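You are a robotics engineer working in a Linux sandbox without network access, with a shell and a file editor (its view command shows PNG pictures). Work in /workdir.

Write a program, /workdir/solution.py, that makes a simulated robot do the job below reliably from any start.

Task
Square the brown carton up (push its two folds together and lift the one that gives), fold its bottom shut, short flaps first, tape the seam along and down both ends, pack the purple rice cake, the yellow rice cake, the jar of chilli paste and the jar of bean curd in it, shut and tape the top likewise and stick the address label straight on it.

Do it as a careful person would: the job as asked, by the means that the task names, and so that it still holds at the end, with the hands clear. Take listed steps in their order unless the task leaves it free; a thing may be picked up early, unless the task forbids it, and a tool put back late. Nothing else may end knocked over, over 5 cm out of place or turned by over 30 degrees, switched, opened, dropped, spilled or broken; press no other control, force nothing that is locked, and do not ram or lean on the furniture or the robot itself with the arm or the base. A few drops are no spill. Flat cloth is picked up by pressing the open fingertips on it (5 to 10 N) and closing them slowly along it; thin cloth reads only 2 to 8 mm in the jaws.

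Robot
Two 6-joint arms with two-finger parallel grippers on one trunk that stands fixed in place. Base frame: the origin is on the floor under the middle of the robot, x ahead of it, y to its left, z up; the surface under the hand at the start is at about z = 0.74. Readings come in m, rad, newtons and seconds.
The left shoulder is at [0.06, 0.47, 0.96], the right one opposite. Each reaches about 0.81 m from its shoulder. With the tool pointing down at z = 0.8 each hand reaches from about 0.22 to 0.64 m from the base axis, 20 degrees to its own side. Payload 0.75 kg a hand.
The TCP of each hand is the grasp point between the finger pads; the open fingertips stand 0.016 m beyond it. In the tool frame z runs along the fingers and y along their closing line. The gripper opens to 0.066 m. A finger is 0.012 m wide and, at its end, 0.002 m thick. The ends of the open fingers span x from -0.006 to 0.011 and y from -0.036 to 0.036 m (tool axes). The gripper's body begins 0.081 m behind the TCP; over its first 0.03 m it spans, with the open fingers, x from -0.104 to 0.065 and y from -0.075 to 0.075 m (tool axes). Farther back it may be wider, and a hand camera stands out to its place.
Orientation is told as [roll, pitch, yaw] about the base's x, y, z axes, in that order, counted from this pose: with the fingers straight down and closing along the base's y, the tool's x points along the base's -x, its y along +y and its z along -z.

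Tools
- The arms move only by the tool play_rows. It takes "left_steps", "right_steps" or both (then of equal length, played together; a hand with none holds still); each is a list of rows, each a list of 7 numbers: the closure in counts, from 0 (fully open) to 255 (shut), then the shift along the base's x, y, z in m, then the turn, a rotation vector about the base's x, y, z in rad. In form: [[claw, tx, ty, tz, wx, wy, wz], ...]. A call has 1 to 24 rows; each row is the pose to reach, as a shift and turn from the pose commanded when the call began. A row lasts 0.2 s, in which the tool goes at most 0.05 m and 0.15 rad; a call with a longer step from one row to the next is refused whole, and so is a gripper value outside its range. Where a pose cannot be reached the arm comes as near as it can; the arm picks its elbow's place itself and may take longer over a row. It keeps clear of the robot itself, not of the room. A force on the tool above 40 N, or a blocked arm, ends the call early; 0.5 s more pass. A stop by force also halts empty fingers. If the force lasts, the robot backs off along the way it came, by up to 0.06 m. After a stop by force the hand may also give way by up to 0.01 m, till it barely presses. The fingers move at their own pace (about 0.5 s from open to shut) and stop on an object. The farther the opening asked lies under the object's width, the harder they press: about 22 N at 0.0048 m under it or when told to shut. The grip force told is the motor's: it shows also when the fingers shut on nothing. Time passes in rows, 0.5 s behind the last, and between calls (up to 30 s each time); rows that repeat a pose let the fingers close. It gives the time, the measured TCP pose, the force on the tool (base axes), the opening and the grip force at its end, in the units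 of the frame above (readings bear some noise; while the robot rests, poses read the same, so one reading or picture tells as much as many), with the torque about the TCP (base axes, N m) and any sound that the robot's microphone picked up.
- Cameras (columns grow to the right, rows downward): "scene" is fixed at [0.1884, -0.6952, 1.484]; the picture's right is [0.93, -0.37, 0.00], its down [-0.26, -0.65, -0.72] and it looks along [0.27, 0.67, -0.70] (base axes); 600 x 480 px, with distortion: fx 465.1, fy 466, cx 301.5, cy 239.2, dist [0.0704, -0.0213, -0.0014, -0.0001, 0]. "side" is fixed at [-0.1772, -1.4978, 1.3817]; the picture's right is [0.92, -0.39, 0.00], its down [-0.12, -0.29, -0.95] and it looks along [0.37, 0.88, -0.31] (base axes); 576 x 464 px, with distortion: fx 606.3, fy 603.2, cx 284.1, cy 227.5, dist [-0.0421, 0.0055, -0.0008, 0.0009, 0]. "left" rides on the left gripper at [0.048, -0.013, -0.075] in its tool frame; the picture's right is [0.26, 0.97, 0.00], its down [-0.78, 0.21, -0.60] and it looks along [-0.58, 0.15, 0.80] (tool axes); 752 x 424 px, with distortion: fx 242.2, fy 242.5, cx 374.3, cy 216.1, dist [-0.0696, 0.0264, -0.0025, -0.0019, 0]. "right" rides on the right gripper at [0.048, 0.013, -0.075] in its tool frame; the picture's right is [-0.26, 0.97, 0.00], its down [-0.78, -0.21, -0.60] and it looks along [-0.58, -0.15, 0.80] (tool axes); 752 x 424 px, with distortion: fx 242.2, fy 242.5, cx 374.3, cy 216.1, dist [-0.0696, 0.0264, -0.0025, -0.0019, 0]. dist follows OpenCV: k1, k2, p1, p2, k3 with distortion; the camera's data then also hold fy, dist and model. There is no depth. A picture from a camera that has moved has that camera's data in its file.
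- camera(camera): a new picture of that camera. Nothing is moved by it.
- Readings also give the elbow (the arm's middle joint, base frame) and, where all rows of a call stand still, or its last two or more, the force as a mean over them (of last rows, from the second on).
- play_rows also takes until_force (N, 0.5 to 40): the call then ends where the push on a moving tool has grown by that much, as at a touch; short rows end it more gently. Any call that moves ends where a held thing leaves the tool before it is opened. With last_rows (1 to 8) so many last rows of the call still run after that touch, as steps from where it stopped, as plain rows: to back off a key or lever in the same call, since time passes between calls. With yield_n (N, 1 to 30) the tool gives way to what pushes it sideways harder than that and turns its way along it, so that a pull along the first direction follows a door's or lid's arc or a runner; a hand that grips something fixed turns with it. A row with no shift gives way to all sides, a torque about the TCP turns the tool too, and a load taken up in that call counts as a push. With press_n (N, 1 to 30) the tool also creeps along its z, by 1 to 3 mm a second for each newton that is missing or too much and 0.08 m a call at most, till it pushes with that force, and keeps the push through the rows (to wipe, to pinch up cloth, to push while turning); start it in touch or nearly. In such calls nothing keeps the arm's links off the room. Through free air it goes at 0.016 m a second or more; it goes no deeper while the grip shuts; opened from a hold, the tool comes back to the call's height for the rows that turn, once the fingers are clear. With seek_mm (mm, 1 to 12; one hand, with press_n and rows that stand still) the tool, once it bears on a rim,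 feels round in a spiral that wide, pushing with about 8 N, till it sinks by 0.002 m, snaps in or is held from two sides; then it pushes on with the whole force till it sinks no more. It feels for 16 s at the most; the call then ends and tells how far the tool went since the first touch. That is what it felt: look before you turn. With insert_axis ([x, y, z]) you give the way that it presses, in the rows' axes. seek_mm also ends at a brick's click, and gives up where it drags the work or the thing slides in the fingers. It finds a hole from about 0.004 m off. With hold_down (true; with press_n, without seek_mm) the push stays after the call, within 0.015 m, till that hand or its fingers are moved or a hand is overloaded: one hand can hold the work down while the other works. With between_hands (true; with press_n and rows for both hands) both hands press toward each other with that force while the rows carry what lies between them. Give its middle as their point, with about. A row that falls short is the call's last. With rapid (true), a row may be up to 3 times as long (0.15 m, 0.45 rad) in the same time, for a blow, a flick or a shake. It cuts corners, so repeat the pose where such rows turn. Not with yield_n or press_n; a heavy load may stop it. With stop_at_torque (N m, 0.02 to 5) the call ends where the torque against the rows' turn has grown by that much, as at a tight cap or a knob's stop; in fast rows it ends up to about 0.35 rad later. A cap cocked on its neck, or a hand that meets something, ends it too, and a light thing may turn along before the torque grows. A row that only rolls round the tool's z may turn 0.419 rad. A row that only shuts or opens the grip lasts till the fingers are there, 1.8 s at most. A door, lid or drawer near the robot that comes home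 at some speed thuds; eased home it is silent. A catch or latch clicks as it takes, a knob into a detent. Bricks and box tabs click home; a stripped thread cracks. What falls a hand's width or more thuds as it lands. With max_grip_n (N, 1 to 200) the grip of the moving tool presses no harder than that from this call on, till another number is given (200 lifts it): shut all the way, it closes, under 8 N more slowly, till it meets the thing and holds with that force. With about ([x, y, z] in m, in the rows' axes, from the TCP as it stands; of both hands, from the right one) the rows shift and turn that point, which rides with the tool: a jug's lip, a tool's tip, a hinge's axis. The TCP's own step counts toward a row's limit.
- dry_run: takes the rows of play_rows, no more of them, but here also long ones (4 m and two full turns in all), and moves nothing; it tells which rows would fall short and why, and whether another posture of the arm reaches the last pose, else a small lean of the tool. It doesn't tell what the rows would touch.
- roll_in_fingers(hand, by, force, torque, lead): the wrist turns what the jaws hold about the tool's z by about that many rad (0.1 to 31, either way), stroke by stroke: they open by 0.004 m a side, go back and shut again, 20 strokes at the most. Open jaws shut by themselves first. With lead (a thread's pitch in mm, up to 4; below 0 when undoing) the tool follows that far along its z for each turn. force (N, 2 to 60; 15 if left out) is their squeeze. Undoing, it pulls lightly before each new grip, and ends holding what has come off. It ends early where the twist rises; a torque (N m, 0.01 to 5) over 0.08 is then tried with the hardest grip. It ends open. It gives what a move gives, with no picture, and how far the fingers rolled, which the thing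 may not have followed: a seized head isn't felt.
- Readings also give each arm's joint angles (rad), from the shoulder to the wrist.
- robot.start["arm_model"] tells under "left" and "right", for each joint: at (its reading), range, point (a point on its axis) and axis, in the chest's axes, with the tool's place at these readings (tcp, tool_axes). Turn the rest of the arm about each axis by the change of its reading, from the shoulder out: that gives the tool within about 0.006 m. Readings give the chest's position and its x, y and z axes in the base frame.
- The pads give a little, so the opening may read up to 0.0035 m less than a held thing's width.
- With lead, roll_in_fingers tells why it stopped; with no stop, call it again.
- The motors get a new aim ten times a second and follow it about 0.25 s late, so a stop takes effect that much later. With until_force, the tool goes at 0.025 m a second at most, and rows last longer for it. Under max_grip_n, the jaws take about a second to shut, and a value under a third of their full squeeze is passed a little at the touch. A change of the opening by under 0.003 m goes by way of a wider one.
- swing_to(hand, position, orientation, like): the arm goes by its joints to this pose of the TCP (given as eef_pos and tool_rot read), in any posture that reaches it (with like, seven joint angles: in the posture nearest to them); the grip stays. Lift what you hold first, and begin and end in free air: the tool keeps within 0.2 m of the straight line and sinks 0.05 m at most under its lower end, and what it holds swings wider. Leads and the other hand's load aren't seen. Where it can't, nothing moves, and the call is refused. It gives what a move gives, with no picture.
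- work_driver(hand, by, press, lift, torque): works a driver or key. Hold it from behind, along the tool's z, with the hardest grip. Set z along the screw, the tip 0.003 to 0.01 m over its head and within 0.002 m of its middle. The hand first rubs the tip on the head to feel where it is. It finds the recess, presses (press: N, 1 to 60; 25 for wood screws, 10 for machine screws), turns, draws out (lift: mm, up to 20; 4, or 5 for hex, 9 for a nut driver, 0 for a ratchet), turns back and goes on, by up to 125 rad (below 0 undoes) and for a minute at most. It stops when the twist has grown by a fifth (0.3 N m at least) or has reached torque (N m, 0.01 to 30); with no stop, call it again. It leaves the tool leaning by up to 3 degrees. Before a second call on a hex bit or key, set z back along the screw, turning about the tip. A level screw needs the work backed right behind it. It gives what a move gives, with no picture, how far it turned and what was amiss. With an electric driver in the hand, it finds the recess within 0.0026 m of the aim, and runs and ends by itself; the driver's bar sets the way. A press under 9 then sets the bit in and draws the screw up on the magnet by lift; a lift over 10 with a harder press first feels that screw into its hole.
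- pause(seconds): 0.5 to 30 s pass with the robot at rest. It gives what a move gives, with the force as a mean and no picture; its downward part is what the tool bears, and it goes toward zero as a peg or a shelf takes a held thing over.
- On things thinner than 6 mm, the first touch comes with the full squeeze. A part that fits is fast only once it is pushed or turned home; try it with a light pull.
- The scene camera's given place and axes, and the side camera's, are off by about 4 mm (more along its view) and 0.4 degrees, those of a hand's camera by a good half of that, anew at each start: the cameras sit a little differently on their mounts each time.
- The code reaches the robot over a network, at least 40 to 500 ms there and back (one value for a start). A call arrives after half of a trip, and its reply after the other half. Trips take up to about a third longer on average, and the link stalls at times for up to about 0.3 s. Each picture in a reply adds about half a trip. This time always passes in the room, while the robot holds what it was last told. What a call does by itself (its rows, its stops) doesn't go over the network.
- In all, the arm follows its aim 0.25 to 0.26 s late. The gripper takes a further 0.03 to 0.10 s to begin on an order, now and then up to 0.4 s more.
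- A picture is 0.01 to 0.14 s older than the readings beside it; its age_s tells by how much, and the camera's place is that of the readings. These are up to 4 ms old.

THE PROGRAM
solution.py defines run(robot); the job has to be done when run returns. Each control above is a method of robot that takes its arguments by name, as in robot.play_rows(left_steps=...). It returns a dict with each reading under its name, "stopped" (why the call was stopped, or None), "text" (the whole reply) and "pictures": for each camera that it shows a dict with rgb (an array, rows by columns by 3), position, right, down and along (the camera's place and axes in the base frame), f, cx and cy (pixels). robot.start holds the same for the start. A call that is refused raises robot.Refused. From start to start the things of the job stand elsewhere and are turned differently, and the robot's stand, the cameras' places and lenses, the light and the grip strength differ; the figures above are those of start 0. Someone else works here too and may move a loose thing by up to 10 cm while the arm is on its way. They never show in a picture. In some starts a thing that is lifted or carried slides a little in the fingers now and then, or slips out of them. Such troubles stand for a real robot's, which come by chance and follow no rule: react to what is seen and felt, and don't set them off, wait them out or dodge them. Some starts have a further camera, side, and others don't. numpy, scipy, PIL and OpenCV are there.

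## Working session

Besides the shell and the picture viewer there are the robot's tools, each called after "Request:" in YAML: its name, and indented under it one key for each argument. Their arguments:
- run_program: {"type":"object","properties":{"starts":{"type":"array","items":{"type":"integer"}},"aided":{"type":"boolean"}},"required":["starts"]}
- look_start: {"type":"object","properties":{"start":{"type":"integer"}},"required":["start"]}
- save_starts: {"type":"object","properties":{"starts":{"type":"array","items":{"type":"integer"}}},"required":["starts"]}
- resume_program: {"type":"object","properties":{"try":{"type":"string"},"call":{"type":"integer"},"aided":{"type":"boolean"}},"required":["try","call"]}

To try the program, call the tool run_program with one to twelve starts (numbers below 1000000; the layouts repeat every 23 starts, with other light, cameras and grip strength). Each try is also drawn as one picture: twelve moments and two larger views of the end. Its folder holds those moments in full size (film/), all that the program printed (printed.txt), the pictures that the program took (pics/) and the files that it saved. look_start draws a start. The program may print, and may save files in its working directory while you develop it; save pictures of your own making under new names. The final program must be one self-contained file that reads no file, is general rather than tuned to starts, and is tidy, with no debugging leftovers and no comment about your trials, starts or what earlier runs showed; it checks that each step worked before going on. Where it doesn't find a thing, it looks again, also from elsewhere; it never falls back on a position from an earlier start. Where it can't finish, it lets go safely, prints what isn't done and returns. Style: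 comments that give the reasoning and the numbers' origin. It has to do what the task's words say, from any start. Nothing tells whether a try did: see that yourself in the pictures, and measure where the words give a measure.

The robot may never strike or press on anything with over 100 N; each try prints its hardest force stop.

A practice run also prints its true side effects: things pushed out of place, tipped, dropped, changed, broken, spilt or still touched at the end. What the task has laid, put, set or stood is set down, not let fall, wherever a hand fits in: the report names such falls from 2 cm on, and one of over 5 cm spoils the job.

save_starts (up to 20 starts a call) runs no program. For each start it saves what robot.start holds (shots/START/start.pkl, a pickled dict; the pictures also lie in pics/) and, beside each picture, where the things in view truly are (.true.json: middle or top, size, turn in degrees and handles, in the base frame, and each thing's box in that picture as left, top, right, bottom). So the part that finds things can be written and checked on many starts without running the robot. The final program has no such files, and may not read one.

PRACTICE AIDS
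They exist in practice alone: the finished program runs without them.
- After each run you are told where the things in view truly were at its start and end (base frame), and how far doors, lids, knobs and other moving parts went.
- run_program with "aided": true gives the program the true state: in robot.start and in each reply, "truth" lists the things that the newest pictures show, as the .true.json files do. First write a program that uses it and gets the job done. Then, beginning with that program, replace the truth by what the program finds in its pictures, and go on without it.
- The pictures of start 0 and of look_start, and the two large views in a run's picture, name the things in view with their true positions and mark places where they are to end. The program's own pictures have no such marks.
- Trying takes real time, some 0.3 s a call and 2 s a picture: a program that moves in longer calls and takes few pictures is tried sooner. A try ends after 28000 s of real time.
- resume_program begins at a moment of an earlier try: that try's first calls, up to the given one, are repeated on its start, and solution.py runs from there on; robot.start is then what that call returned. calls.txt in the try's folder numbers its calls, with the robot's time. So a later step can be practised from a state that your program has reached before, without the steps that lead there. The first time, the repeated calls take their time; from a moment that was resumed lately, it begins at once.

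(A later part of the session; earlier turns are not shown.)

```bash
cd /workdir; cat src/core.py src/motion.py
```

```text
import copy
import itertools

import cv2
import numpy as np
from scipy.optimize import least_squares
from scipy.spatial import ConvexHull
from scipy.spatial.transform import Rotation

# ---------------------------------------------------------------- geometry

X, Y, Z = np.eye(3)
DOWN = np.diag([-1.0, 1.0, -1.0])       # the tool's axes at roll = pitch = yaw = 0


def vec(*values):
    return np.array(values, float)


def unit(v):
    return np.asarray(v, float) / np.linalg.norm(v)


def cos_sin(degrees):
    return np.cos(np.radians(degrees)), np.sin(np.radians(degrees))


def rot(v):
    return cv2.Rodrigues(np.asarray(v, float))[0]


def turn(axis, degrees):
    return rot(unit(axis) * np.radians(degrees))


def rotvec(R):
    return Rotation.from_matrix(R).as_rotvec()


def slerp(R0, R1, t):
    return rot(rotvec(R1 @ R0.T) * t) @ R0


def heading(v):
    return np.degrees(np.arctan2(v[1], v[0]))


def wrap(degrees, period=360):
    return (degrees + period / 2) % period - period / 2


def frame(z, x):
    """Tool axes with the fingers along z and the tool's x as near to x as may be."""
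    z = unit(z)
    x = unit(x - z * (x @ z))
    return np.column_stack([x, np.cross(z, x), z])


def lean(toward, degrees):
    """The direction that is tilted from straight down toward a level direction."""
    c, s = cos_sin(degrees)
    return toward * s - Z * c


class Failed(Exception):
    """A step did not work."""


class Slipped(Failed):
    """What a hand held has left it."""


# ---------------------------------------------------------------- the arms

# Link lengths and joint ranges as robot.start["arm_model"] gives them, without its idle third joint.
UPPER_ARM, FOREARM, HAND = vec(0.05955, 0, 0.3), 0.3, 0.1998
JOINT_LOW = vec(-3.054, -1.815, 0.035, -3.054, -1.833, -3.054)
JOINT_HIGH = vec(3.054, 1.222, 3.107, 3.054, 2.199, 3.054)
# Each joint is a spring (N m/rad) with a dead band from friction (rad), and sags under the weight
# (N) of the hand, the forearm and the upper arm: fitted to the joint readings under known loads.
STIFFNESS = vec(78, 265, 227, 55, 95, 20)
DEAD_BAND = vec(0.0038, 0.0105, 0.0095, 0.0035, 0.0033, 0.005)
LINK_WEIGHTS = vec(2.2, 8.0, 13.0)
REACH = 0.592                           # from the shoulder to the wrist, with the elbow still bent
LOWEST_ELBOW = vec(0.301, 0.054)        # out and up from the shoulder, with its pitch just short of the stop
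FINGERTIP = vec(0, 0, 0.016)            # tool frame
TOE, HEEL = FINGERTIP - X * 0.006, FINGERTIP + X * 0.006        # its two corners
FULL_OPENING = 0.066


class Way:
    """Where a hand is to be: the tool point `point` at `at`, pushing with the force `push`."""

    def __init__(self, at, R, point=(0, 0, 0), push=(0, 0, 0), gap=None):
        self.R, self.point, self.push, self.gap = R, vec(*point), vec(*push), gap
        self.p = at - R @ self.point

    @property
    def at(self):
        return self.p + self.R @ self.point

    def moved(self, by=0, push=None, gap=None):
        return Way(self.at + by, self.R, self.point, self.push if push is None else push, gap)

    def toward(self, other, t):
        """The way point at the fraction t; the tool turns about the other's tool point."""
        start = self.p + self.R @ other.point
        return Way(start + (other.at - start) * t, slerp(self.R, other.R, t), other.point,
                   self.push + (other.push - self.push) * t, other.gap)


def listed(paths):
    """{arm: way point}, {arm: [way points]} or [{arm: way point}, ...] as {arm: [way points]}."""
    if isinstance(paths, list):
        return {arm: [ways[arm] for ways in paths] for arm in paths[0]}
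    return {arm: [path] if isinstance(path, Way) else path for arm, path in paths.items()}


class Arm:
    """One arm's readings, its kinematics and what it must be told to stand at a way point."""

    def __init__(self, name, start):
        self.name = name
        self.side = 1.0 if name == "left" else -1.0
        self.shoulder = vec(0.06, 0.47 * self.side, 0.96)
        self.empty()
        self.bias = np.zeros(6)                 # what the spring model misses, learnt on the way
        self.twist = 0.0                        # degrees by which the hand is found to be turned about the vertical
        self.read(start)
        self.gap = FULL_OPENING
        self.rebase()
        # At rest the arm already hangs below its command by the sag.
        self.command = self.fk(self.q + self.sag(self.q, self.goal))[:2]
        self.slack, self.adrift = np.zeros(6), False

    def carry(self, thing, weight, centre, points):
        """Take note of a load: its weight, its centre and the points that span it, in the tool frame."""
        self.held, self.load, self.carried = thing, (weight, centre), np.column_stack([points, np.zeros(len(points))])

    def empty(self):
        self.carry(None, 0.0, np.zeros(3), np.zeros((0, 3)))

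    def read(self, reply):
        self.p = vec(*reply[self.name + "_eef_pos"])
        self.R = Rotation.from_euler("xyz", reply[self.name + "_tool_rot"]).as_matrix() @ DOWN
        self.force = vec(*reply[self.name + "_wrist_force"])
        self.torque = vec(*reply[self.name + "_wrist_torque"])
        self.width = reply[self.name + "_grip_width"]
        joints = np.delete(reply[self.name + "_joint angles"], 2)
        self.q = self.nearest(self.p, self.R, joints, margin=-0.1)
        if self.q is None or np.abs(self.q - joints).max() > 0.05:
            self.q = joints

    def rebase(self):
        """After a stop the command lies near the measured pose; the next free move tells how near."""
        self.command, self.adrift = (self.p, self.R), True
        self.goal, self.q_goal = Way(self.p, self.R), self.q
        self.slack = np.clip(-self.sag(self.q, self.goal), -DEAD_BAND, DEAD_BAND)

    def point(self, local):
        return self.p + self.R @ local

    def behind(self):
        """By how much the hand has stayed behind its way point."""
        return self.goal.at - self.point(self.goal.point)

    def fk(self, q):
        """TCP, tool axes, the joints' places and the joints' axes."""
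        s = -self.side
        R0 = rot(Z * s * q[0])
        R1 = R0 @ rot(Y * q[1])
        R2 = R1 @ rot(Y * q[2])
        R3 = R2 @ rot(Z * s * q[3])
        R = R3 @ rot(Y * q[4]) @ rot(Z * s * q[5])
        elbow = self.shoulder + R1 @ UPPER_ARM
        wrist = elbow + R2[:, 2] * FOREARM
        places = np.array([self.shoulder, self.shoulder, elbow, wrist, wrist, wrist])
        axes = np.array([Z * s, R0[:, 1], R0[:, 1], R2[:, 2] * s, R3[:, 1], R[:, 2] * s])
        return wrist + R[:, 2] * HAND, R, places, axes

    def ik(self, p, R, margin=0.0):
        """The postures (elbow up, wrist bent either way) that reach the pose."""
        s = -self.side
        w = p - R[:, 2] * HAND - self.shoulder
        upper, offset = np.linalg.norm(UPPER_ARM), np.arctan2(UPPER_ARM[0], UPPER_ARM[2])
        c = (w @ w - upper ** 2 - FOREARM ** 2) / (2 * upper * FOREARM)
        if abs(c) > 1:
            return []
        bend, swing = np.arccos(c), np.arctan2(w[1], w[0])
        q1 = np.arctan2(np.hypot(w[0], w[1]), w[2]) - offset - np.arctan2(
            FOREARM * np.sin(bend), upper + FOREARM * c)
        M = (rot(Z * swing) @ rot(Y * (q1 + bend + offset))).T @ R
        postures = [vec(s * swing, q1, bend + offset, s * np.arctan2(k * M[1, 2], k * M[0, 2]),
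                        k * np.arccos(np.clip(M[2, 2], -1, 1)), s * np.arctan2(k * M[2, 1], -k * M[2, 0]))
                    for k in (1, -1)]
        # A change of the pose moves the shoulder's pitch about a third as much as the other joints.
        margin = margin * vec(1, 0.35, 1, 1, 1, 1)
        return [q for q in postures if np.all(q > JOINT_LOW + margin) and np.all(q < JOINT_HIGH - margin)]

    def nearest(self, p, R, like, margin=0.0):
        return min(self.ik(p, R, margin), key=lambda q: np.abs(q - like).sum(), default=None)

    def posture(self, way, margin=0.0):
        """The posture with the wrist bent forward, which leaves its joints the most room."""
        for q in self.ik(way.p, way.R, margin):
            if q[4] > 1.5 * margin:
                return q
        raise Failed("the %s hand cannot reach %s" % (self.name, np.round(way.p, 3)))

    def eased(self, way):
        """The way point with the hand leant toward the shoulder, by up to 20 degrees, if the arm is too short."""
        axis, R = np.cross(way.p - way.R[:, 2] * HAND - way.at, self.shoulder - way.at), way.R
        for degrees in np.arange(0.5, 20.1, 0.5):
            wrist = way.at - R @ (way.point + Z * HAND) - self.shoulder
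            from_elbow = vec(np.hypot(*wrist[:2]), wrist[2]) - LOWEST_ELBOW
            if np.linalg.norm(wrist) < REACH and (min(from_elbow[0], -from_elbow[1]) < 0 or np.linalg.norm(from_elbow) < FOREARM):
                break
            R = turn(axis, degrees) @ way.R
        return Way(way.at, R, way.point, way.push, way.gap)

    def sag(self, q, way):
        """How far the joints give under the arm's weight, the load and the push."""
        p, R, places, axes = self.fk(q)

        def torques(force, at):
            return np.einsum("ij,ij->i", np.cross(axes, at - places), force[None])

        hand, fore, upper = LINK_WEIGHTS
        moment = torques(Z * hand, p) + torques(way.push, p + R @ way.point)
        moment += torques(Z * self.load[0], p + R @ self.load[1])
        moment[:3] += torques(Z * (fore - hand), places[3])[:3]
        moment[:2] += torques(Z * (upper - fore), places[2])[:2]
        return moment / STIFFNESS

    def plan(self, ways):
        """For each way point its posture, the friction's state and the pose to command."""
        q, slack, plan = self.q_goal, self.slack, []
        for way in map(self.eased, ways):
            new = self.nearest(way.p, way.R, q)
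            # Near a straight wrist joints 4 and 6 may swing against each other; elsewhere a jump
            # means that a joint has run out of its range.
            if new is None or np.abs(new - q).max() > (0.7 if abs(q[4]) > 0.3 else 2.0):
                raise Failed("the %s hand cannot reach %s" % (self.name, np.round(way.p, 3)))
            slack = np.clip(slack + 4 * (new - q), -DEAD_BAND, DEAD_BAND)
            q = new
            plan.append((way, q, slack, self.fk(q + slack + self.bias + self.sag(q, way))[:2]))
        return plan
from room import *

# ---------------------------------------------------------------- moving

class Robot:
    """Moves both arms through way points, with the joints' give and friction allowed for."""

    def __init__(self, robot):
        self.robot, self.room = robot, Room()
        self.left, self.right = Arm("left", robot.start), Arm("right", robot.start)
        self.arms = (self.left, self.right)

    def read(self, reply):
        for arm in self.arms:
            arm.read(reply)

    def note(self, thing, place):
        """Take note of where a thing now is; None if it has left the table."""
        thing.place = place
        if place:
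            self.room.put(thing.name, thing.shape(place))
        else:
            self.room.drop(thing.name)

    def move(self, paths, step=0.03, swing=0.1, hold=0, **options):
        """Play the paths, at most `step` m and `swing` rad a row.

        Returns False where the robot stopped the move."""
        paths = listed(paths)
        ways = {arm: [arm.goal] for arm in paths}
        for targets in zip(*paths.values()):
            pairs = [(ways[arm][-1], target) for arm, target in zip(paths, targets)]
            count = int(np.ceil(max(max(np.linalg.norm(b.p - a.p) / step, np.linalg.norm(rotvec(b.R @ a.R.T)) / swing,
                                        np.linalg.norm(b.push - a.push) / 5, 1) for a, b in pairs)))
            for arm, (a, b) in zip(paths, pairs):
                ways[arm] += [a.toward(b, k / count) for k in range(1, count + 1)]
        plans = {arm: arm.plan(ways[arm][1:] + ways[arm][-1:] * hold) for arm in paths}
        rows = self.split_long_rows(plans)
        calls = -(-len(rows) // 24)
        for part in np.array_split(np.arange(len(rows)), calls):
            steps = {arm.name + "_steps": [] for arm in paths}
            for k in part:
                for arm, (way, _, _, (p, R)) in zip(paths, rows[k]):
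                    arm.gap = arm.gap if way.gap is None else way.gap
                    steps[arm.name + "_steps"].append([float(value) for value in (
                        255 * (1 - arm.gap / FULL_OPENING), *(p - arm.command[0]), *rotvec(R @ arm.command[1].T))])
            reply = self.robot.play_rows(**steps, **options)
            self.read(reply)
            for arm, row in zip(paths, rows[part[-1]]):
                arm.goal, arm.q_goal, arm.slack, arm.command = row
            if reply["stopped"]:
                for arm in self.arms:
                    arm.rebase()
            for arm in self.arms:
                # Everything that is carried is at least 0.02 m thick.
                if arm.held and arm.width < 0.008:
                    self.note(arm.held, Place(*arm.point(arm.load[1])[:2], arm.held.place.yaw))
                    arm.empty()
                    raise Slipped("the %s hand lost what it held" % arm.name)
            if reply["stopped"]:
                return False
        return True

    @staticmethod
    def split_long_rows(plans):
        """Rows for all arms, with further ones put in where the commands lie too far apart."""
        rows, before = [], [arm.command for arm in plans]
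        for row in zip(*plans.values()):
            count = int(np.ceil(max(max(np.linalg.norm(p - p0) / 0.048, np.linalg.norm(rotvec(R @ R0.T)) / 0.145, 1)
                                    for (p0, R0), (_, _, _, (p, R)) in zip(before, row))))
            for t in np.arange(1, count + 1) / count:
                rows.append([(*state, (p0 + (p - p0) * t, slerp(R0, R, t)))
                             for (p0, R0), (*state, (p, R)) in zip(before, row)])
            before = [entry[3] for entry in row]
        return rows

    def go(self, paths, within=None, **options):
        """A move through free air; with `within` (m) it is corrected until it is that near."""
        paths = listed(paths)
        if not self.move(paths, **options):
            raise Failed("a hand met something on its way")
        for arm in paths:
            if arm.adrift:
                p, R = arm.command
                arm.command, arm.adrift = (p + arm.p - arm.goal.p, arm.R @ arm.goal.R.T @ R), False
                self.move({arm: arm.goal})
        for _ in range(3 if within else 0):
            off = [arm for arm in paths if np.linalg.norm(arm.behind()) > within]
            if not off:
                break
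            for arm in off:
                if np.linalg.norm(arm.p - arm.goal.p) > 0.016:
                    raise Failed("the %s hand is held up on its way" % arm.name)
                error = arm.q_goal - arm.q
                if abs(arm.q[4]) < 0.3:
                    error[[3, 5]] = 0
                # A joint that stopped short needs a longer lead; one that overshot leads the other way.
                short = error * arm.slack > 0
                arm.bias = np.clip(arm.bias + error * np.where(short, 1.0, 0.5), -0.02, 0.02)
                arm.q_goal = arm.q_goal - error
            self.move({arm: arm.goal for arm in off})

    def grip(self, arm, gap, **options):
        self.move({arm: arm.goal.moved(gap=gap)}, hold=2, **options)

    def travel(self, ways, pace=1.0):
        """A wide move, {arm: way point}, by the joints and over whatever stands in between."""
        for arm in self.arms:
            if arm not in ways:
                self.room.put("other arm", arm_shape(arm))
        routes = {arm: self.room.route(arm, way) for arm, way in ways.items()}
        self.room.drop("other arm")
        paths = {arm: [] for arm in ways}
        for leg in range(3):
            count = int(np.ceil(max(np.abs(q[leg + 1] - q[leg]).max() for q in routes.values()) / 0.2))
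            for arm, q in routes.items():
                paths[arm] += [Way(*arm.fk(between)[:2]) for between in np.linspace(q[leg], q[leg + 1], count + 1)[1:]]
                arm.bias = np.zeros(6)
        self.go({arm: paths[arm][:-1] + [way] for arm, way in ways.items()}, step=0.045 * pace, swing=0.14 * pace)

    def bear(self, ways, reach):
        """Press on surfaces whose places are known only within `reach`, with the way points' pushes.

        A soft arm comes to rest on the surface whatever it was told, so its way point is moved to
        there until the two agree. Returns, for each arm, how far along its push the way point went."""
        shifts = dict.fromkeys(ways, 0.0)
        for _ in range(6):
            self.move({arm: way.moved(unit(way.push) * shifts[arm]) for arm, way in ways.items()}, step=0.006)
            ahead = {arm: -arm.behind() @ unit(way.push) for arm, way in ways.items()}
            shifts = {arm: shifts[arm] + ahead[arm] for arm in ways}
            if max(map(abs, shifts.values())) > reach:
                break
            if max(map(abs, ahead.values())) < 0.003:
                return shifts
        raise Failed("a hand finds nothing to bear on")

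    def withdraw(self):
        """Both hands stop pushing and come back along their fingers and up; empty ones open a little first."""
        def back(arm, distance, up):
            return Way(arm.p - arm.R[:, 2] * distance + Z * up, arm.R, gap=None if arm.held else max(arm.gap, 0.03))

        for arm in self.arms:
            for paths in ([back(arm, 0, 0)] * 3, [back(arm, 0.03, 0.01), back(arm, 0.05, 0.06)]):
                try:
                    self.move({arm: paths}, step=0.015)
                except Failed:
                    break
```

```bash
cd /workdir; cat src/fold.py; cat dev/tr.sh dev/watch.py
```

```text
from square import *

# ---------------------------------------------------------------- folding flaps
# A crease springs back: held for some seconds at an angle, a flap comes to rest at 0.8 of it less 24 degrees.
# The long flaps pass only over short ones that lie level, so those are bent far into the carton.


def on_flap(carton, inward, angle, radius, R, point, force=0.0, gap=None, aside=0.0):
    """A tool point on the outside of the short flap that folds along `inward`."""
    c, s = cos_sin(angle)
    outside = Z * s - inward * c
    hinge = carton.at(0, aside, -0.005) - inward * LENGTH / 2
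    return Way(hinge + (inward * s + Z * c) * radius + outside * 0.003, R, point, -outside * force, gap)


def on_short_flap(carton, inward, angle, force=0.0, flipped=False):
    """Fingertips that follow a short flap down into the carton, bearing first with one corner, then the other."""
    side = 1 if flipped else -1
    corners = (0.008, -0.006) if flipped else (-0.006, 0.008)
    return on_flap(carton, inward, angle, 0.06, frame(lean(inward, np.interp(angle, [60, 150], [32, 3])), inward * side),
                   vec(np.interp(angle, [60, 120], corners), 0, 0.016), force, 0.01)


# The fingertips' way with a long flap: (inward from the wall, above the rim, push inward, push down).
LONG_FLAP_WAY = ((0, 0.066, 2, 0), (0.018, 0.064, 4, 1), (0.033, 0.058, 4, 1.5), (0.047, 0.048, 3, 2.5),
                 (0.058, 0.033, 2, 3.5), (0.064, 0.017, 1, 4), (0.066, 0, 0, 6))


def on_long_flap(carton, arm, inside, height, across=0.0, down=0.0):
    """Open fingers, well apart along the flap so that the carton does not turn.

    Each hand has that side up, and leans so far, as keeps its wrist's joints away from their ends."""
    inward = -carton.place.v * arm.side
    leans, corner = ((44, 35), HEEL) if arm.side > 0 else ((34, 28), TOE)
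    return Way(carton.at(-0.035, 0, height + 0.002) + inward * (inside - WIDTH / 2 - 0.002),
               frame(lean(inward, np.interp(inside, [0.02, 0.06], leans)), Z * arm.side), corner, inward * across - Z * down, 0.06)


def fold_long_flaps(w, *arms):
    """These hands fold the long flaps on their sides and keep them down."""
    carton = w.carton
    outside = {arm: min(0.062 * cos_sin(carton.long[int(arm is w.left)])[1], 0) - 0.022 for arm in arms}
    w.travel({arm: on_long_flap(carton, arm, outside[arm] - 0.01, 0.085) for arm in arms})
    w.go({arm: on_long_flap(carton, arm, outside[arm], 0.062) for arm in arms}, within=0.003)
    for stages in (LONG_FLAP_WAY[:2], LONG_FLAP_WAY[2:3], LONG_FLAP_WAY[3:4], LONG_FLAP_WAY[4:]):
        went = w.move({arm: [on_long_flap(carton, arm, *stage) for stage in stages] for arm in arms}, step=0.011)
        if not went or max(np.linalg.norm(arm.behind()) for arm in arms) > 0.024:
            raise Failed("a long flap jams on a short one")


def leave_long_flaps(w):
    w.robot.pause(seconds=7)
    w.go({arm: [on_long_flap(w.carton, arm, *stage[:2]) for stage in LONG_FLAP_WAY[-2:1:-1]]
          + [on_long_flap(w.carton, arm, -0.03, 0.08)] for arm in w.arms})
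    w.expect(short=(90, 90), long=(50, 50))


def drag_by_flap(w, goal, distance=0.015, degrees=5):
    """Bring the open carton this near to its place, by the long flap on its right."""
    carton, right = w.carton, w.right

    def pinch(place, up=0.0, gap=None):
        along = -lean(-place.v, carton.long[0])
        return Way(place.at(0.03, -WIDTH / 2, carton.rim) + along * (FLAP - 0.022 + up), frame(-along, place.u), gap=gap)

    for _ in range(3):
        start, end = carton.place, goal.moved(yaw=-right.twist)
        if start.near(goal, distance, degrees):
            return
        w.travel({right: pinch(start, 0.06, 0.04)})
        w.go({right: pinch(start)}, within=0.002)
        w.grip(right, 0.0)
        w.move({right: [pinch(start.toward(end, t)) for t in np.linspace(0, 1, 9)]}, step=0.02)
        w.grip(right, 0.04)
        w.go({right: pinch(end, 0.06)})
        w.expect(place=goal)
        w.see_carton()
        # The flap lines up with the pads, so the carton shows by how much the hand is turned from its readings.
        right.twist = np.clip(right.twist + carton.place.yaw - goal.yaw, -7, 7)
    if not carton.place.near(goal, distance + 0.01, degrees + 3):
        raise Failed("the carton could not be brought to its place")


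def spread_long_flaps(w):
    """Bend the long flaps outward, so that a hand's rail passes between them and the short flaps cannot catch on them.

    The hands push from within as each other's mirror image, the left with its fingers well apart;
    otherwise the light carton would turn or go out of square."""
    carton = w.carton
    drag_by_flap(w, w.plan.packing)
    u, v = carton.place.u, carton.place.v

    def inside(angle, force=0.0, up=0.0):
        """Without an angle each hand stands just within its flap."""
        return {arm: Way(carton.at(-0.04, arm.side * (WIDTH / 2 - 0.006), up - BOARD) + (Z * c + out * s) * 0.068,
                         frame(lean(unit(u / 2 - out), 9), turn(Z, roll) @ -out), FINGERTIP, (out * c - Z * s) * force, gap)
                for arm, roll, gap, flap in zip(w.arms, (0, -30), (0.06, 0.0), carton.long[::-1])
                for out, (c, s) in [(v * arm.side, cos_sin(-10 - max(flap, -10) if angle is None else angle))]}

    w.travel(inside(None, 0, 0.055))
    w.go(inside(None, 0, 0.04), within=0.003)
    w.move([inside(None, 0, 0.008)] + [inside(angle, 2) for angle in (10, 25, 40, 60)], step=0.01, hold=10)
    w.go([inside(30, 0, 0.02), inside(30, 0, 0.05)])
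    w.expect(long=(-25, -25))
    w.see_carton()


def bend_short_flaps(w):
    """Both hands bend the short flaps far into the empty carton. Returns whether they got there."""
    carton = w.carton

    def short_flaps(angle, force=0.0):
        return {arm: on_short_flap(carton, carton.place.u * arm.side, angle, force, flipped=True) for arm in w.arms}

    first = min(*carton.short, 0) - 20
    w.travel({arm: way.moved(Z * 0.06 - carton.place.u * arm.side * 0.02, gap=0.01) for arm, way in short_flaps(first - 5).items()})
    w.go(short_flaps(first), within=0.003)
    for angles in ((-10, 10, 30), (40, 50, 60, 70), (80, 90, 100, 110, 120), (130, 140), (150, 157)):
        w.go([short_flaps(angle, 3) for angle in angles], step=0.02)
        bent = max(np.linalg.norm(arm.behind()) for arm in w.arms) < 0.014
        if not bent:
            break
    w.robot.pause(seconds=7 if bent else 0.5)
    w.move([short_flaps(angle) for angle in range(angles[-1], min(angles[-1] - 1, 59), -10)], step=0.02)
    w.go({arm: arm.goal.moved(Z * 0.08) for arm in w.arms})
    return bent


def fold_bottom(w):
    for _ in range(4):
        w.see_carton()
        if max(w.carton.long) > -12:
            spread_long_flaps(w)
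        drag_by_flap(w, w.plan.standing, 0.025, 10)
        if bend_short_flaps(w):
            break
    else:
        raise Failed("the short flaps do not go down")
    w.expect(short=(90, 90))
    w.see_carton()
    drag_by_flap(w, w.plan.taping)
    fold_long_flaps(w, *w.arms)
    leave_long_flaps(w)


def fold_top(w):
    """The goods leave room to overbend only the near short flap; the right hand holds the far one down.

    It stands astride the right long flap, so its outer finger also keeps the carton from sliding."""
    carton, (left, right) = w.carton, w.arms
    w.see_carton()
    u = carton.place.u
    astride = turn(u, 20) @ frame(lean(-u, 40), -Z)

    def short_flaps(angle, force=0.0):
        """On its way down the outer finger keeps 0.015 m from the wall, and the hand's body outside the long flap's end."""
        finger = vec(np.interp(angle, [30, 70], [-0.006, 0.008]), -FULL_OPENING / 2, 0.016)
        radius = min(0.062, inside / cos_sin(max(angle, 1))[1])
        return {left: on_short_flap(carton, u, angle, force),
                right: on_flap(carton, -u, angle, radius, astride, finger, force * 0.062 / radius,
                               FULL_OPENING, np.interp(angle, [40, 90], [-0.062, -0.041]))}

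    inside = 0.044
    w.travel({arm: way.moved(Z * 0.04, gap=way.gap) for arm, way in short_flaps(-20).items()})
    w.go(short_flaps(-20), within=0.003)
    w.move([short_flaps(angle, 2) for angle in range(0, 41, 10)], step=0.02)
    for inside in (0.044, 0.034, 0.026):
        w.go([short_flaps(angle, 3) for angle in (50, 60, 70, 80, 90, 98, 106)], step=0.02)
        if right.behind()[2] > -0.018:
            break
        w.go([short_flaps(angle, 2) for angle in (70, 45)], step=0.02)
    else:
        raise Failed("the far short flap does not go down")
    w.move({right: right.goal.moved(carton.place.v * 0.011)}, step=0.005)
    # The cakes stop the near flap at about 146 degrees.
    w.move({left: [on_short_flap(carton, u, angle, 3) for angle in range(105, 156, 10)]}, step=0.02)
    w.robot.pause(seconds=10)
    w.move({left: [on_short_flap(carton, u, angle) for angle in range(135, 59, -15)]}, step=0.02)
    w.expect(short=(90, 90))
    fold_long_flaps(w, left)
    leaving = right.goal.moved(push=Z * 0)
    w.go({right: [leaving.moved(carton.place.axes @ offset) for offset in (vec(0.02, -0.02, 0.02), vec(0.07, -0.04, 0.06))]})
    w.expect(long=(carton.long[0], 90))
    fold_long_flaps(w, right)
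    leave_long_flaps(w)


def roll_over(w, start, on_end=False):
    """Clamp the carton between the open left fingers, which roll it over, and the right fingertips as a pivot.

    That takes half a turn; or a quarter, if it stands on its end."""
    left, right = w.arms
    # The clamp sits at the carton's centre of weight, this far from its bottom.
    depth = 0.085
    start, height = (start.moved(u=depth - UPSIDE_DOWN / 2), LENGTH / 2) if on_end else (start, UPSIDE_DOWN - depth)

    def clamp(t, force=9.0, out=0.0, up=0.0):
        (c, s), roll = ((1, 0), 25 - 90 * t) if on_end else (cos_sin(180 * t), -20 - 180 * t)
        place = start.toward(w.plan.packing, t)
        # Half-way, with the left hand level, the carton is swung to where that wrist is not stretched.
        v = place.moved(yaw=(-10 - place.yaw) * s).v
        at = place.at(z=np.interp(t, [0, 1], [height, depth]) + up)
        half = WIDTH / 2 + 0.002 + out
        return {left: Way(at + v * (half + 0.007 * abs(cos_sin(42 * c)[1])), turn(v, roll) @ frame(lean(-v, 90 - 42 * c), Z),
                          (0.002, 0, 0.016), -v * force, FULL_OPENING),
                right: Way(at - v * half, frame(lean(turn(Z, 20) @ v, 60), Z), (0.008, 0, 0.016), v * force, 0.0)}

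    w.travel(clamp(0, 0, 0.04, 0.1))
    w.go(clamp(0, 0, 0.015), within=0.002)
    w.move(clamp(0), step=0.005)
    w.expect(place=w.plan.packing, rim=UPRIGHT, short=(0, 0), long=(0, 0))
    w.move([clamp(t, up=0.045 + 0.07 * abs(cos_sin(180 * t)[1]) ** 0.5) for t in (0, 0.05, *np.arange(1, 11) / 10)], step=0.015)
    w.move(clamp(1, up=-0.002), step=0.008)
    w.go([clamp(1, 0, 0.02), clamp(1, 0, 0.04, 0.04)])


def turn_over(w):
    carton = w.carton
    if carton.rim == UPSIDE_DOWN:
        roll_over(w, carton.place)
    for _ in range(3):
        w.room.put("carton", carton.shape(*carton.values) + on_end_shape(carton.place))
        views = w.stand_back(carton.at(z=0.02))
        upright = w.best_fit(views, carton.shape, [carton.values], (0.02, 0.02, 5, 3, 8, 8, 8, 8))
        on_end = w.best_fit(views, lambda *values: on_end_shape(Place(*values)), [carton.place.values], (0.02, 0.02, 5))
        if on_end.agreement < upright.agreement + 0.03:
            break
        w.room.put("carton", on_end.parts)
        roll_over(w, Place(*on_end.values), on_end=True)
    w.see_carton(views)
    drag_by_flap(w, w.plan.packing)
#!/bin/bash
# tr.sh RUN_START pattern
grep -E "$2" /workdir/runs/${1/_/_start}/trace.txt | cut -c1-${3:-200}
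"""extra logging against the truth"""
from stages import *
import tape, harness
def watch(stroke=True):
    al=tape.Stroke.align
    def align(s,w,rolling=False):
        lk=w.look; got=[]; w.look=lambda *a: got.append(lk(*a)) or got[-1]
        pre=dict(carton=copy.deepcopy(w.carton),p=w.right.p,R=w.right.R,point=w.right.goal.point,in_hand=s.in_hand.copy(),rolling=rolling,lp=w.left.p,lR=w.left.R)
        try: return align2(s,w,rolling)
        finally:
            del w.look; P=true_carton(w)
            dump('align',dict(pre,views=[slim(v) for v in got[0]],gun=true_gun(w),true=P and P.values,angles=angles()))
    def align2(s,w,rolling=False):
        r0=s.roller.copy(); here=lambda: w.right.point(w.right.goal.point+s.roller-r0); before=here(); r=al(s,w,rolling); t=true_roller(w)
        loc=lambda p: w.carton.place.local(p)-Z*w.carton.rim
        trace('align'+'R'*rolling,'moved',mm(loc(here())-loc(before)),'left over',t and mm(t[0]-loc(here())),'true',t and (mm(t[0]),t[2])); return r
    gb=tape.gap_between_flaps
    def gap(view,carton):
        r=gb(view,carton); P=true_carton(type('W',(),dict(carton=carton))); trace('gap',mm([r]),'true carton off',P and mm(carton.place.local(P.at(-0.08))-vec(-0.08,0,0))); return r
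    tape.gap_between_flaps=gap
    tape.Stroke.align=align
    bs=tape.bare_spots
    def bare(w):
        b=bs(w); (log if b else trace)('bare',[mm(x) for x in b]); return b
    tape.bare_spots=bare
    mv=Robot.move
    def watched(w,paths,**k):
        r=mv(w,paths,**k); c=caller()
        if stroke and c.startswith(('lay_','roll_on')) and w.right in listed(paths) and w.right.goal.push.any() and traceback.extract_stack()[-2].name!='bear' and not c.startswith('lay_far'):
            w.look(); t=true_roller(w); trace('   true',c,t and (mm(t[0]),t[1].round(),t[2]),'w%.1f'%(w.right.width*1e3),now('brown carton') and (mm(now('brown carton')['centre']),now('brown carton')['tilt']),'')
        return r
    Robot.move=watched
    import label
    sl=label.see_label
    def see(w,shape,spread,views):
        r=sl(w,shape,spread,views); t=now('address label'); P=true_carton(w)
        log('label',None if r is None else (mm(r[:3] if len(r)>3 else r[:2]),(r[3:] if len(r)>3 else r[2:]).round()),'true',t and P and (mm(P.local(vec(*t['centre']))-Z*w.carton.rim),round(wrap(t['yaw']-P.yaw,180)),t['tilt'])); return r
    label.see_label=see
```

```bash
cd /workdir; grep -n "" runs/085_start43/trace.txt | sed -n '/mark.*stand/,$p' | cut -c1-220 | head -90; cat runs/085_start43/printed.txt | cut -c1-200 | tail -20
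```

```text
   5 find label feeder NOT FOUND [ 0.484  0.337 -6.   ]
survey@10 clear@10 square@78 stand@93 bottom@166  313 (fit_carton:294) the carton does not look as it should
 313 carton fit FAILED [  0.406  -0.027 -35.295   3.091  90.     90.     51.999  51.97 ] {'name': 'brown carton', 'centre': [0.364, -0.077, 0.881], 'size': [0.24, 0.111, 0.004], 'yaw': -33.0, 'tilt': 
 313 FAILED in tape1  tape:271 eyes:341 eyes:294
 338 (fit_carton:294) the carton does not look as it should
 338 carton fit FAILED (np.float64(0.4062812205456212), np.float64(-0.026602606216063696), np.float64(-35.29497001014228), np.float64(3.0911690907077585), np.float64(90.0), np.float64(90.0), 52, 52) {
 338 FAILED in tape1  tape:271 eyes:338 eyes:294
 356 (fit_carton:294) the carton does not look as it should
 356 carton fit FAILED (np.float64(0.4062812205456212), np.float64(-0.026602606216063696), np.float64(-35.29497001014228), np.float64(3.0911690907077585), np.float64(90.0), np.float64(90.0), 52, 52) {
 356 FAILED in tape1  tape:271 eyes:338 eyes:294
```

```bash
cd /workdir; cut -c1-260 runs/085_start43/trace.txt | awk '$1>=160 && $1<=315' | head -90; cat dev/show.py | head -40
```

```text
 160 #90 stand_back:258 l p391.1,-79.7,934.0 e1,0,-3 F0,0,0 w66 | r p390.7,-82.0,936.2 e1,-2,-1 F2,2,2 w66
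 160 carton [ 0.459 -0.078] [-89.  -1.  -1.  -3.  -0.  16.] 472/0.83 true u4 v0 yaw1 tilt90 bbf=18 bw=90 fbf=-1 ftf=2 lbf=-2 ltf=0 lw=90 rbf=-1 rtf=0 rw=90
 160 done stand
 164 #94 stand_back:258 l p460.5,-75.9,915.0 e1,2,-2 F-4,4,-2 w66 | r p457.6,-77.9,914.3 e-2,0,-3 F-2,-1,-2 w66
 164 carton [ 0.464 -0.077] [-88.  -1.  -0.  -3.  -2.  18.] 458/0.89 true u3 v-4 yaw-0 tilt90 bbf=18 bw=90 fbf=-1 lbf=-2 ltf=0 lw=90 rbf=-1 rtf=0 rw=90
 168 #98 drag_by_flap:70 r p377.0,-111.2,1058.4 e1,-1,-3 F-4,-4,-2 w40
 168 #99 drag_by_flap:71 r p378.6,-110.9,996.6 e0,-1,-4 F3,3,0 w40
 169 #100 drag_by_flap:71 r p377.9,-110.1,1000.8 e-1,0,0 F1,0,-3 w40
 171 #101 drag_by_flap:72 r p377.3,-109.1,1002.1 e-1,1,1 F1,1,1 w2
 175 #102 drag_by_flap:73 r p380.2,-115.9,1001.6 e1,-1,1 F-3,-3,1 w2
 176 #103 drag_by_flap:74 r p380.2,-115.3,1001.9 e1,-1,1 F-2,-3,-1 w40
 177 #104 drag_by_flap:75 r p379.4,-117.6,1061.6 e1,-1,1 F-3,-4,-2 w40
 181 #105 stand_back:258 l p402.9,-23.9,914.9 e3,1,-2 F2,-2,2 w66 | r p399.0,-24.8,913.6 e-1,0,-3 F2,2,2 w66
 181 carton [ 0.41  -0.032] [-28.  10.  -2.  -2.  -1.  19.] 434/0.82 true u-12 v-3 yaw0 tilt90 bbf=18 bw=100 fbf=-1 ftf=1 lbf=-1 ltf=0 lw=80 rbf=-1 rw=80
 190 #110 spread_long_flaps:100 l p394.3,25.1,1049.9 e-2,-3,2 F-4,4,-2 w60 | r p343.0,-74.7,1054.9 e1,-1,-1 F-1,-3,-2 w0
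 190 #111 spread_long_flaps:101 l p394.4,26.3,1033.1 e-2,-1,0 F0,0,1 w60 | r p343.6,-73.6,1038.4 e1,0,-2 F2,4,1 w0
 197 #113 spread_long_flaps:102 l p436.4,105.3,967.8 e-4,-4,0 F2,-5,3 w60 | r p309.6,-133.4,969.4 e0,1,2 F3,5,5 w0
 198 #114 spread_long_flaps:103 l p426.9,84.2,1041.5 e-1,-3,-1 F-4,3,-2 w60 | r p321.6,-112.2,1042.8 e0,0,0 F-2,-3,-1 w0
 205 #116 stand_back:258 l p411.5,-29.0,913.8 e1,2,-3 F2,-4,4 w66 | r p409.0,-32.1,915.7 e-1,-1,-1 F-1,0,-2 w66
 205 carton [ 0.387 -0.068] [-39.  -2.  -3.  -2. -14. -37.] 447/0.82 true u2 v-5 yaw1 tilt90 bbf=-37 bw=88 fbf=-13 ftf=1 lbf=-1 ltf=0 lw=92 rbf=-1 rw=92
 220 #120 drag_by_flap:70 r p339.1,-178.0,1056.1 e1,-1,-1 F1,2,1 w40
 221 #121 drag_by_flap:71 r p347.4,-165.4,997.4 e0,0,-2 F0,2,1 w40
 222 #122 drag_by_flap:72 r p347.4,-165.0,995.9 e0,1,-3 F1,-1,3 w2
 227 #123 drag_by_flap:73 r p287.7,-104.2,995.5 e0,-1,-4 F-1,-3,-1 w2
 228 #124 drag_by_flap:74 r p288.1,-103.5,997.4 e1,0,-2 F0,-3,-1 w40
 229 #125 drag_by_flap:75 r p272.0,-103.4,1056.1 e-1,-1,-1 F0,-1,-1 w40
 231 #126 stand_back:258 l p391.2,-80.2,917.2 e1,0,0 F-2,4,-3 w66 | r p392.8,-81.5,916.8 e3,-2,0 F2,1,2 w66
 231 carton [ 0.392 -0.075] [-89.   1.  -0.  -3. -13. -42.] 491/0.87 true u1 v-1 yaw0 tilt90 bbf=-37 bw=91 fbf=-13 lbf=-1 ltf=0 lw=89 rbf=-1 rtf=0 rw=89
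 238 #130 bend_short_flaps:116 l p390.2,94.4,1041.0 e0,-1,-3 F3,-3,0 w10 | r p394.4,-244.9,1041.2 e1,1,-3 F0,0,1 w9
 239 #131 bend_short_flaps:117 l p389.6,71.4,986.6 e-1,1,0 F1,0,2 w10 | r p394.8,-221.3,983.5 e1,0,-3 F1,0,1 w9
 240 #132 bend_short_flaps:117 r p392.0,-221.4,984.9 e-1,-1,-1 F1,-1,-2 w9
 241 #133 bend_short_flaps:119 l p396.6,23.3,985.4 e6,6,0 F-4,8,2 w10 | r p396.2,-174.1,984.2 e3,-6,-1 F-2,-7,1 w9
 243 #134 bend_short_flaps:119 l p398.3,-3.8,956.8 e7,7,1 F-3,7,4 w10 | r p398.0,-147.5,954.0 e5,-8,-1 F-2,-6,5 w9
 245 #135 bend_short_flaps:119 l p396.8,-4.2,908.5 e6,4,4 F-3,4,3 w10 | r p394.6,-144.5,905.9 e2,-3,1 F-3,-3,4 w9
 246 #136 bend_short_flaps:119 l p392.5,3.7,890.7 e1,0,3 F-2,2,1 w10 | r p392.8,-153.5,888.9 e0,1,1 F-3,0,2 w9
 247 #137 bend_short_flaps:119 l p389.5,17.4,873.7 e-2,-1,-4 F4,-8,1 w10 | r p391.6,-167.2,878.8 e-1,2,1 F2,5,0 w9
 257 #139 bend_short_flaps:124 l p390.5,-8.9,954.0 e-1,0,-4 F3,-4,0 w10 | r p391.7,-139.2,957.0 e-1,2,-1 F3,2,0 w9
 259 #140 bend_short_flaps:125 l p392.3,-9.7,1034.2 e1,0,-4 F-2,2,0 w10 | r p390.4,-140.5,1037.2 e-2,1,-1 F1,0,-1 w9
 266 #142 stand_back:258 l p394.3,-77.5,921.1 e2,-2,4 F2,-3,3 w66 | r p393.2,-76.5,915.5 e1,-1,-1 F-1,0,-1 w66
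 266 carton [ 0.397 -0.075] [-89.   0.  90.  90. -14. -41.] 465/0.83 true u-3 v-5 yaw0 tilt90 bbf=-37 bw=91 fbf=-13 lbf=96 ltf=0 lw=89 rbf=95 rtf=0 rw=89
 269 #146 drag_by_flap:70 r p283.3,-105.6,1055.1 e0,0,-2 F-1,-2,-1 w40
 270 #147 drag_by_flap:71 r p299.5,-104.5,996.8 e2,1,-2 F-1,0,1 w40
 271 #148 drag_by_flap:71 r p297.1,-106.5,997.2 e0,-1,-2 F1,4,0 w40
 272 #149 drag_by_flap:71 r p297.5,-105.6,998.3 e0,0,-1 F1,2,-1 w40
 273 #150 drag_by_flap:72 r p297.3,-104.9,998.4 e0,1,-1 F3,3,1 w2
 277 #151 drag_by_flap:73 r p345.9,-168.2,999.5 e-3,1,0 F-2,-2,0 w2
 279 #152 drag_by_flap:74 r p346.1,-168.2,998.9 e-2,1,0 F-2,-1,-1 w40
 280 #153 drag_by_flap:75 r p337.6,-180.7,1057.2 e-3,0,0 F0,0,-1 w40
 284 #154 stand_back:258 l p384.2,-69.1,913.7 e2,1,-3 F2,-4,2 w66 | r p380.4,-71.1,915.0 e-2,-1,-2 F0,0,-2 w66
 284 carton [ 0.374 -0.065] [-32.   3.  90.  90. -14. -37.] 417/0.73 true u0 v-4 yaw1 tilt90 bbf=-37 bw=92 fbf=-13 ftf=0 lbf=96 ltf=0 lw=88 rbf=95 rw=88
 291 #158 fold_long_flaps:43 l p427.4,86.5,1020.1 e1,1,-4 F5,-2,0 w60 | r p275.5,-160.3,1023.0 e2,0,-1 F0,-1,2 w60
 291 #159 fold_long_flaps:44 l p421.5,78.5,993.2 e0,2,-8 F5,-3,1 w60 | r p280.1,-153.5,997.9 e1,-1,-3 F0,0,1 w60
 292 #160 fold_long_flaps:44 l p421.9,77.5,1002.3 e0,1,1 F0,0,-2 w60 | r p277.9,-150.9,1001.0 e-1,1,0 F2,1,0 w60
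 295 #161 fold_long_flaps:46 l p374.2,2.0,1017.2 e-7,-10,14 F1,1,3 w60 | r p308.0,-103.9,1002.4 e0,2,-1 F-2,-4,0 w60
 296 #162 fold_long_flaps:46 l p370.1,-4.7,1005.0 e-3,-4,8 F-2,5,1 w60 | r p315.2,-92.2,995.8 e0,0,-1 F-4,-6,-1 w60
 297 #163 fold_long_flaps:46 l p372.1,-10.3,990.8 e7,3,4 F-1,8,0 w60 | r p322.1,-82.5,982.7 e-1,-2,-4 F-4,-7,1 w60
 299 #164 fold_long_flaps:46 l p348.0,-33.9,939.8 e-7,-5,1 F0,-2,5 w59 | r p329.3,-67.3,928.1 e-4,-3,-11 F0,0,1 w60
 309 #166 leave_long_flaps:53 l p405.5,52.8,1022.2 e-1,0,3 F1,0,-1 w60 | r p280.9,-144.9,1018.7 e-1,1,0 F1,2,1 w60
 309 done bottom
 313 #167 stand_back:258 l p375.9,-65.4,916.0 e2,0,-1 F2,-4,2 w66 | r p373.0,-64.6,911.7 e-1,1,-5 F-1,-2,-2 w66
 313 carton [ 0.406 -0.027] [-35.   2.  90.  90.  52.  52.] 252/0.69 true u-5 v19 yaw2 tilt90 bbf=44 bw=92 fbf=2 ftf=-1 lbf=96 ltf=0 lw=88 rbf=94 rw=88
 313 (fit_carton:294) the carton does not look as it should
 313 carton fit FAILED [  0.406  -0.027 -35.295   3.091  90.     90.     51.999  51.97 ] {'name': 'brown carton', 'centre': [0.364, -0.077, 0.881], 'size': [0.24, 0.111, 0.004], 'yaw': -33.0, 'tilt': 90, 'foot_top_z': [0.826, 0.937]} bbf=44 bw=92 fbf=2 ftf=-1 
 313 FAILED in tape1  tape:271 eyes:341 eyes:294
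 313  l p375.9,-65.4,916.0 e2,0,-1 F2,-4,2 w66 | r p373.0,-64.6,911.7 e-1,1,-5 F-1,-2,-2 w66
 313 bbf=44 bw=92 fbf=2 ftf=-1 lbf=96 ltf=0 lw=88 rbf=94 rw=88
#!/usr/bin/env python3
"""show.py RUN_START pattern [n0 n1] [-c classes]: montage of a run's pictures"""
import sys,glob,os; sys.path[:0]=['/workdir/dev']
from vis import *
import argparse
ap=argparse.ArgumentParser(); ap.add_argument('run'); ap.add_argument('n',nargs='*'); ap.add_argument('-c',type=int,default=3); ap.add_argument('-s',type=float,default=0.65); ap.add_argument('-k',action='store_true'); a=ap.parse_args()
d=glob.glob('/workdir/runs/%s'%a.run.replace('_','_start'))[0]; fs=sorted(glob.glob(d+'/pics/*.png'),key=lambda f:int(os.path.basename(f).split('_')[0]))
if not a.n: print(' '.join(os.path.basename(f)[:-4].replace('_left','l').replace('_right','r').replace('_scene','s') for f in fs)); sys.exit()
sel=[]
for n in a.n:
    if ':' in n: sel+=fs[slice(*[int(x) if x else None for x in n.replace('m','-').split(':')])]
    else: sel+=[f for f in fs if int(os.path.basename(f).split('_')[0])==int(n)]
ims=[]
for f in sel:
    name=f.split('_')[-1]; first=[g for g in fs if g.endswith(name)][0]; v=run_view(f,colour_cast(cam.load(first)['rgb']))
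    for k in (False,True)[:1+a.k]:
        im=np.ascontiguousarray(draw(v,classes=k)); cv2.putText(im,os.path.basename(f)[:-4],(4,18),0,0.6,(255,0,255),2); ims.append(im)
sheet(ims,a.c,a.s)
```

```bash
cd /workdir; python3 dev/show.py 085_43 | tail -c 600
```

```text
000s 000l 000r 000_side 002l 003r 006l 007r 008s 011l 012r 022s 023l 024r 026s 027l 028r 060s 061l 062r 092s 093l 094r 110s 111l 112r 114s 115l 116r 126s 127l 128r 139s 140l 141r 150s 151l 152r 168s 169l 170r 181s 182l 183r 195s 196l 197r 198s 199l 200r 206s 207l 208r 209s 210l 211r 217s 218l 219r 220s 221l 222r
```

```bash
cd /workdir; python3 dev/show.py 085_43 181 182 183 195 196 197 -c 3 -s 0.8
```

```text
(768, 1806, 3)
```

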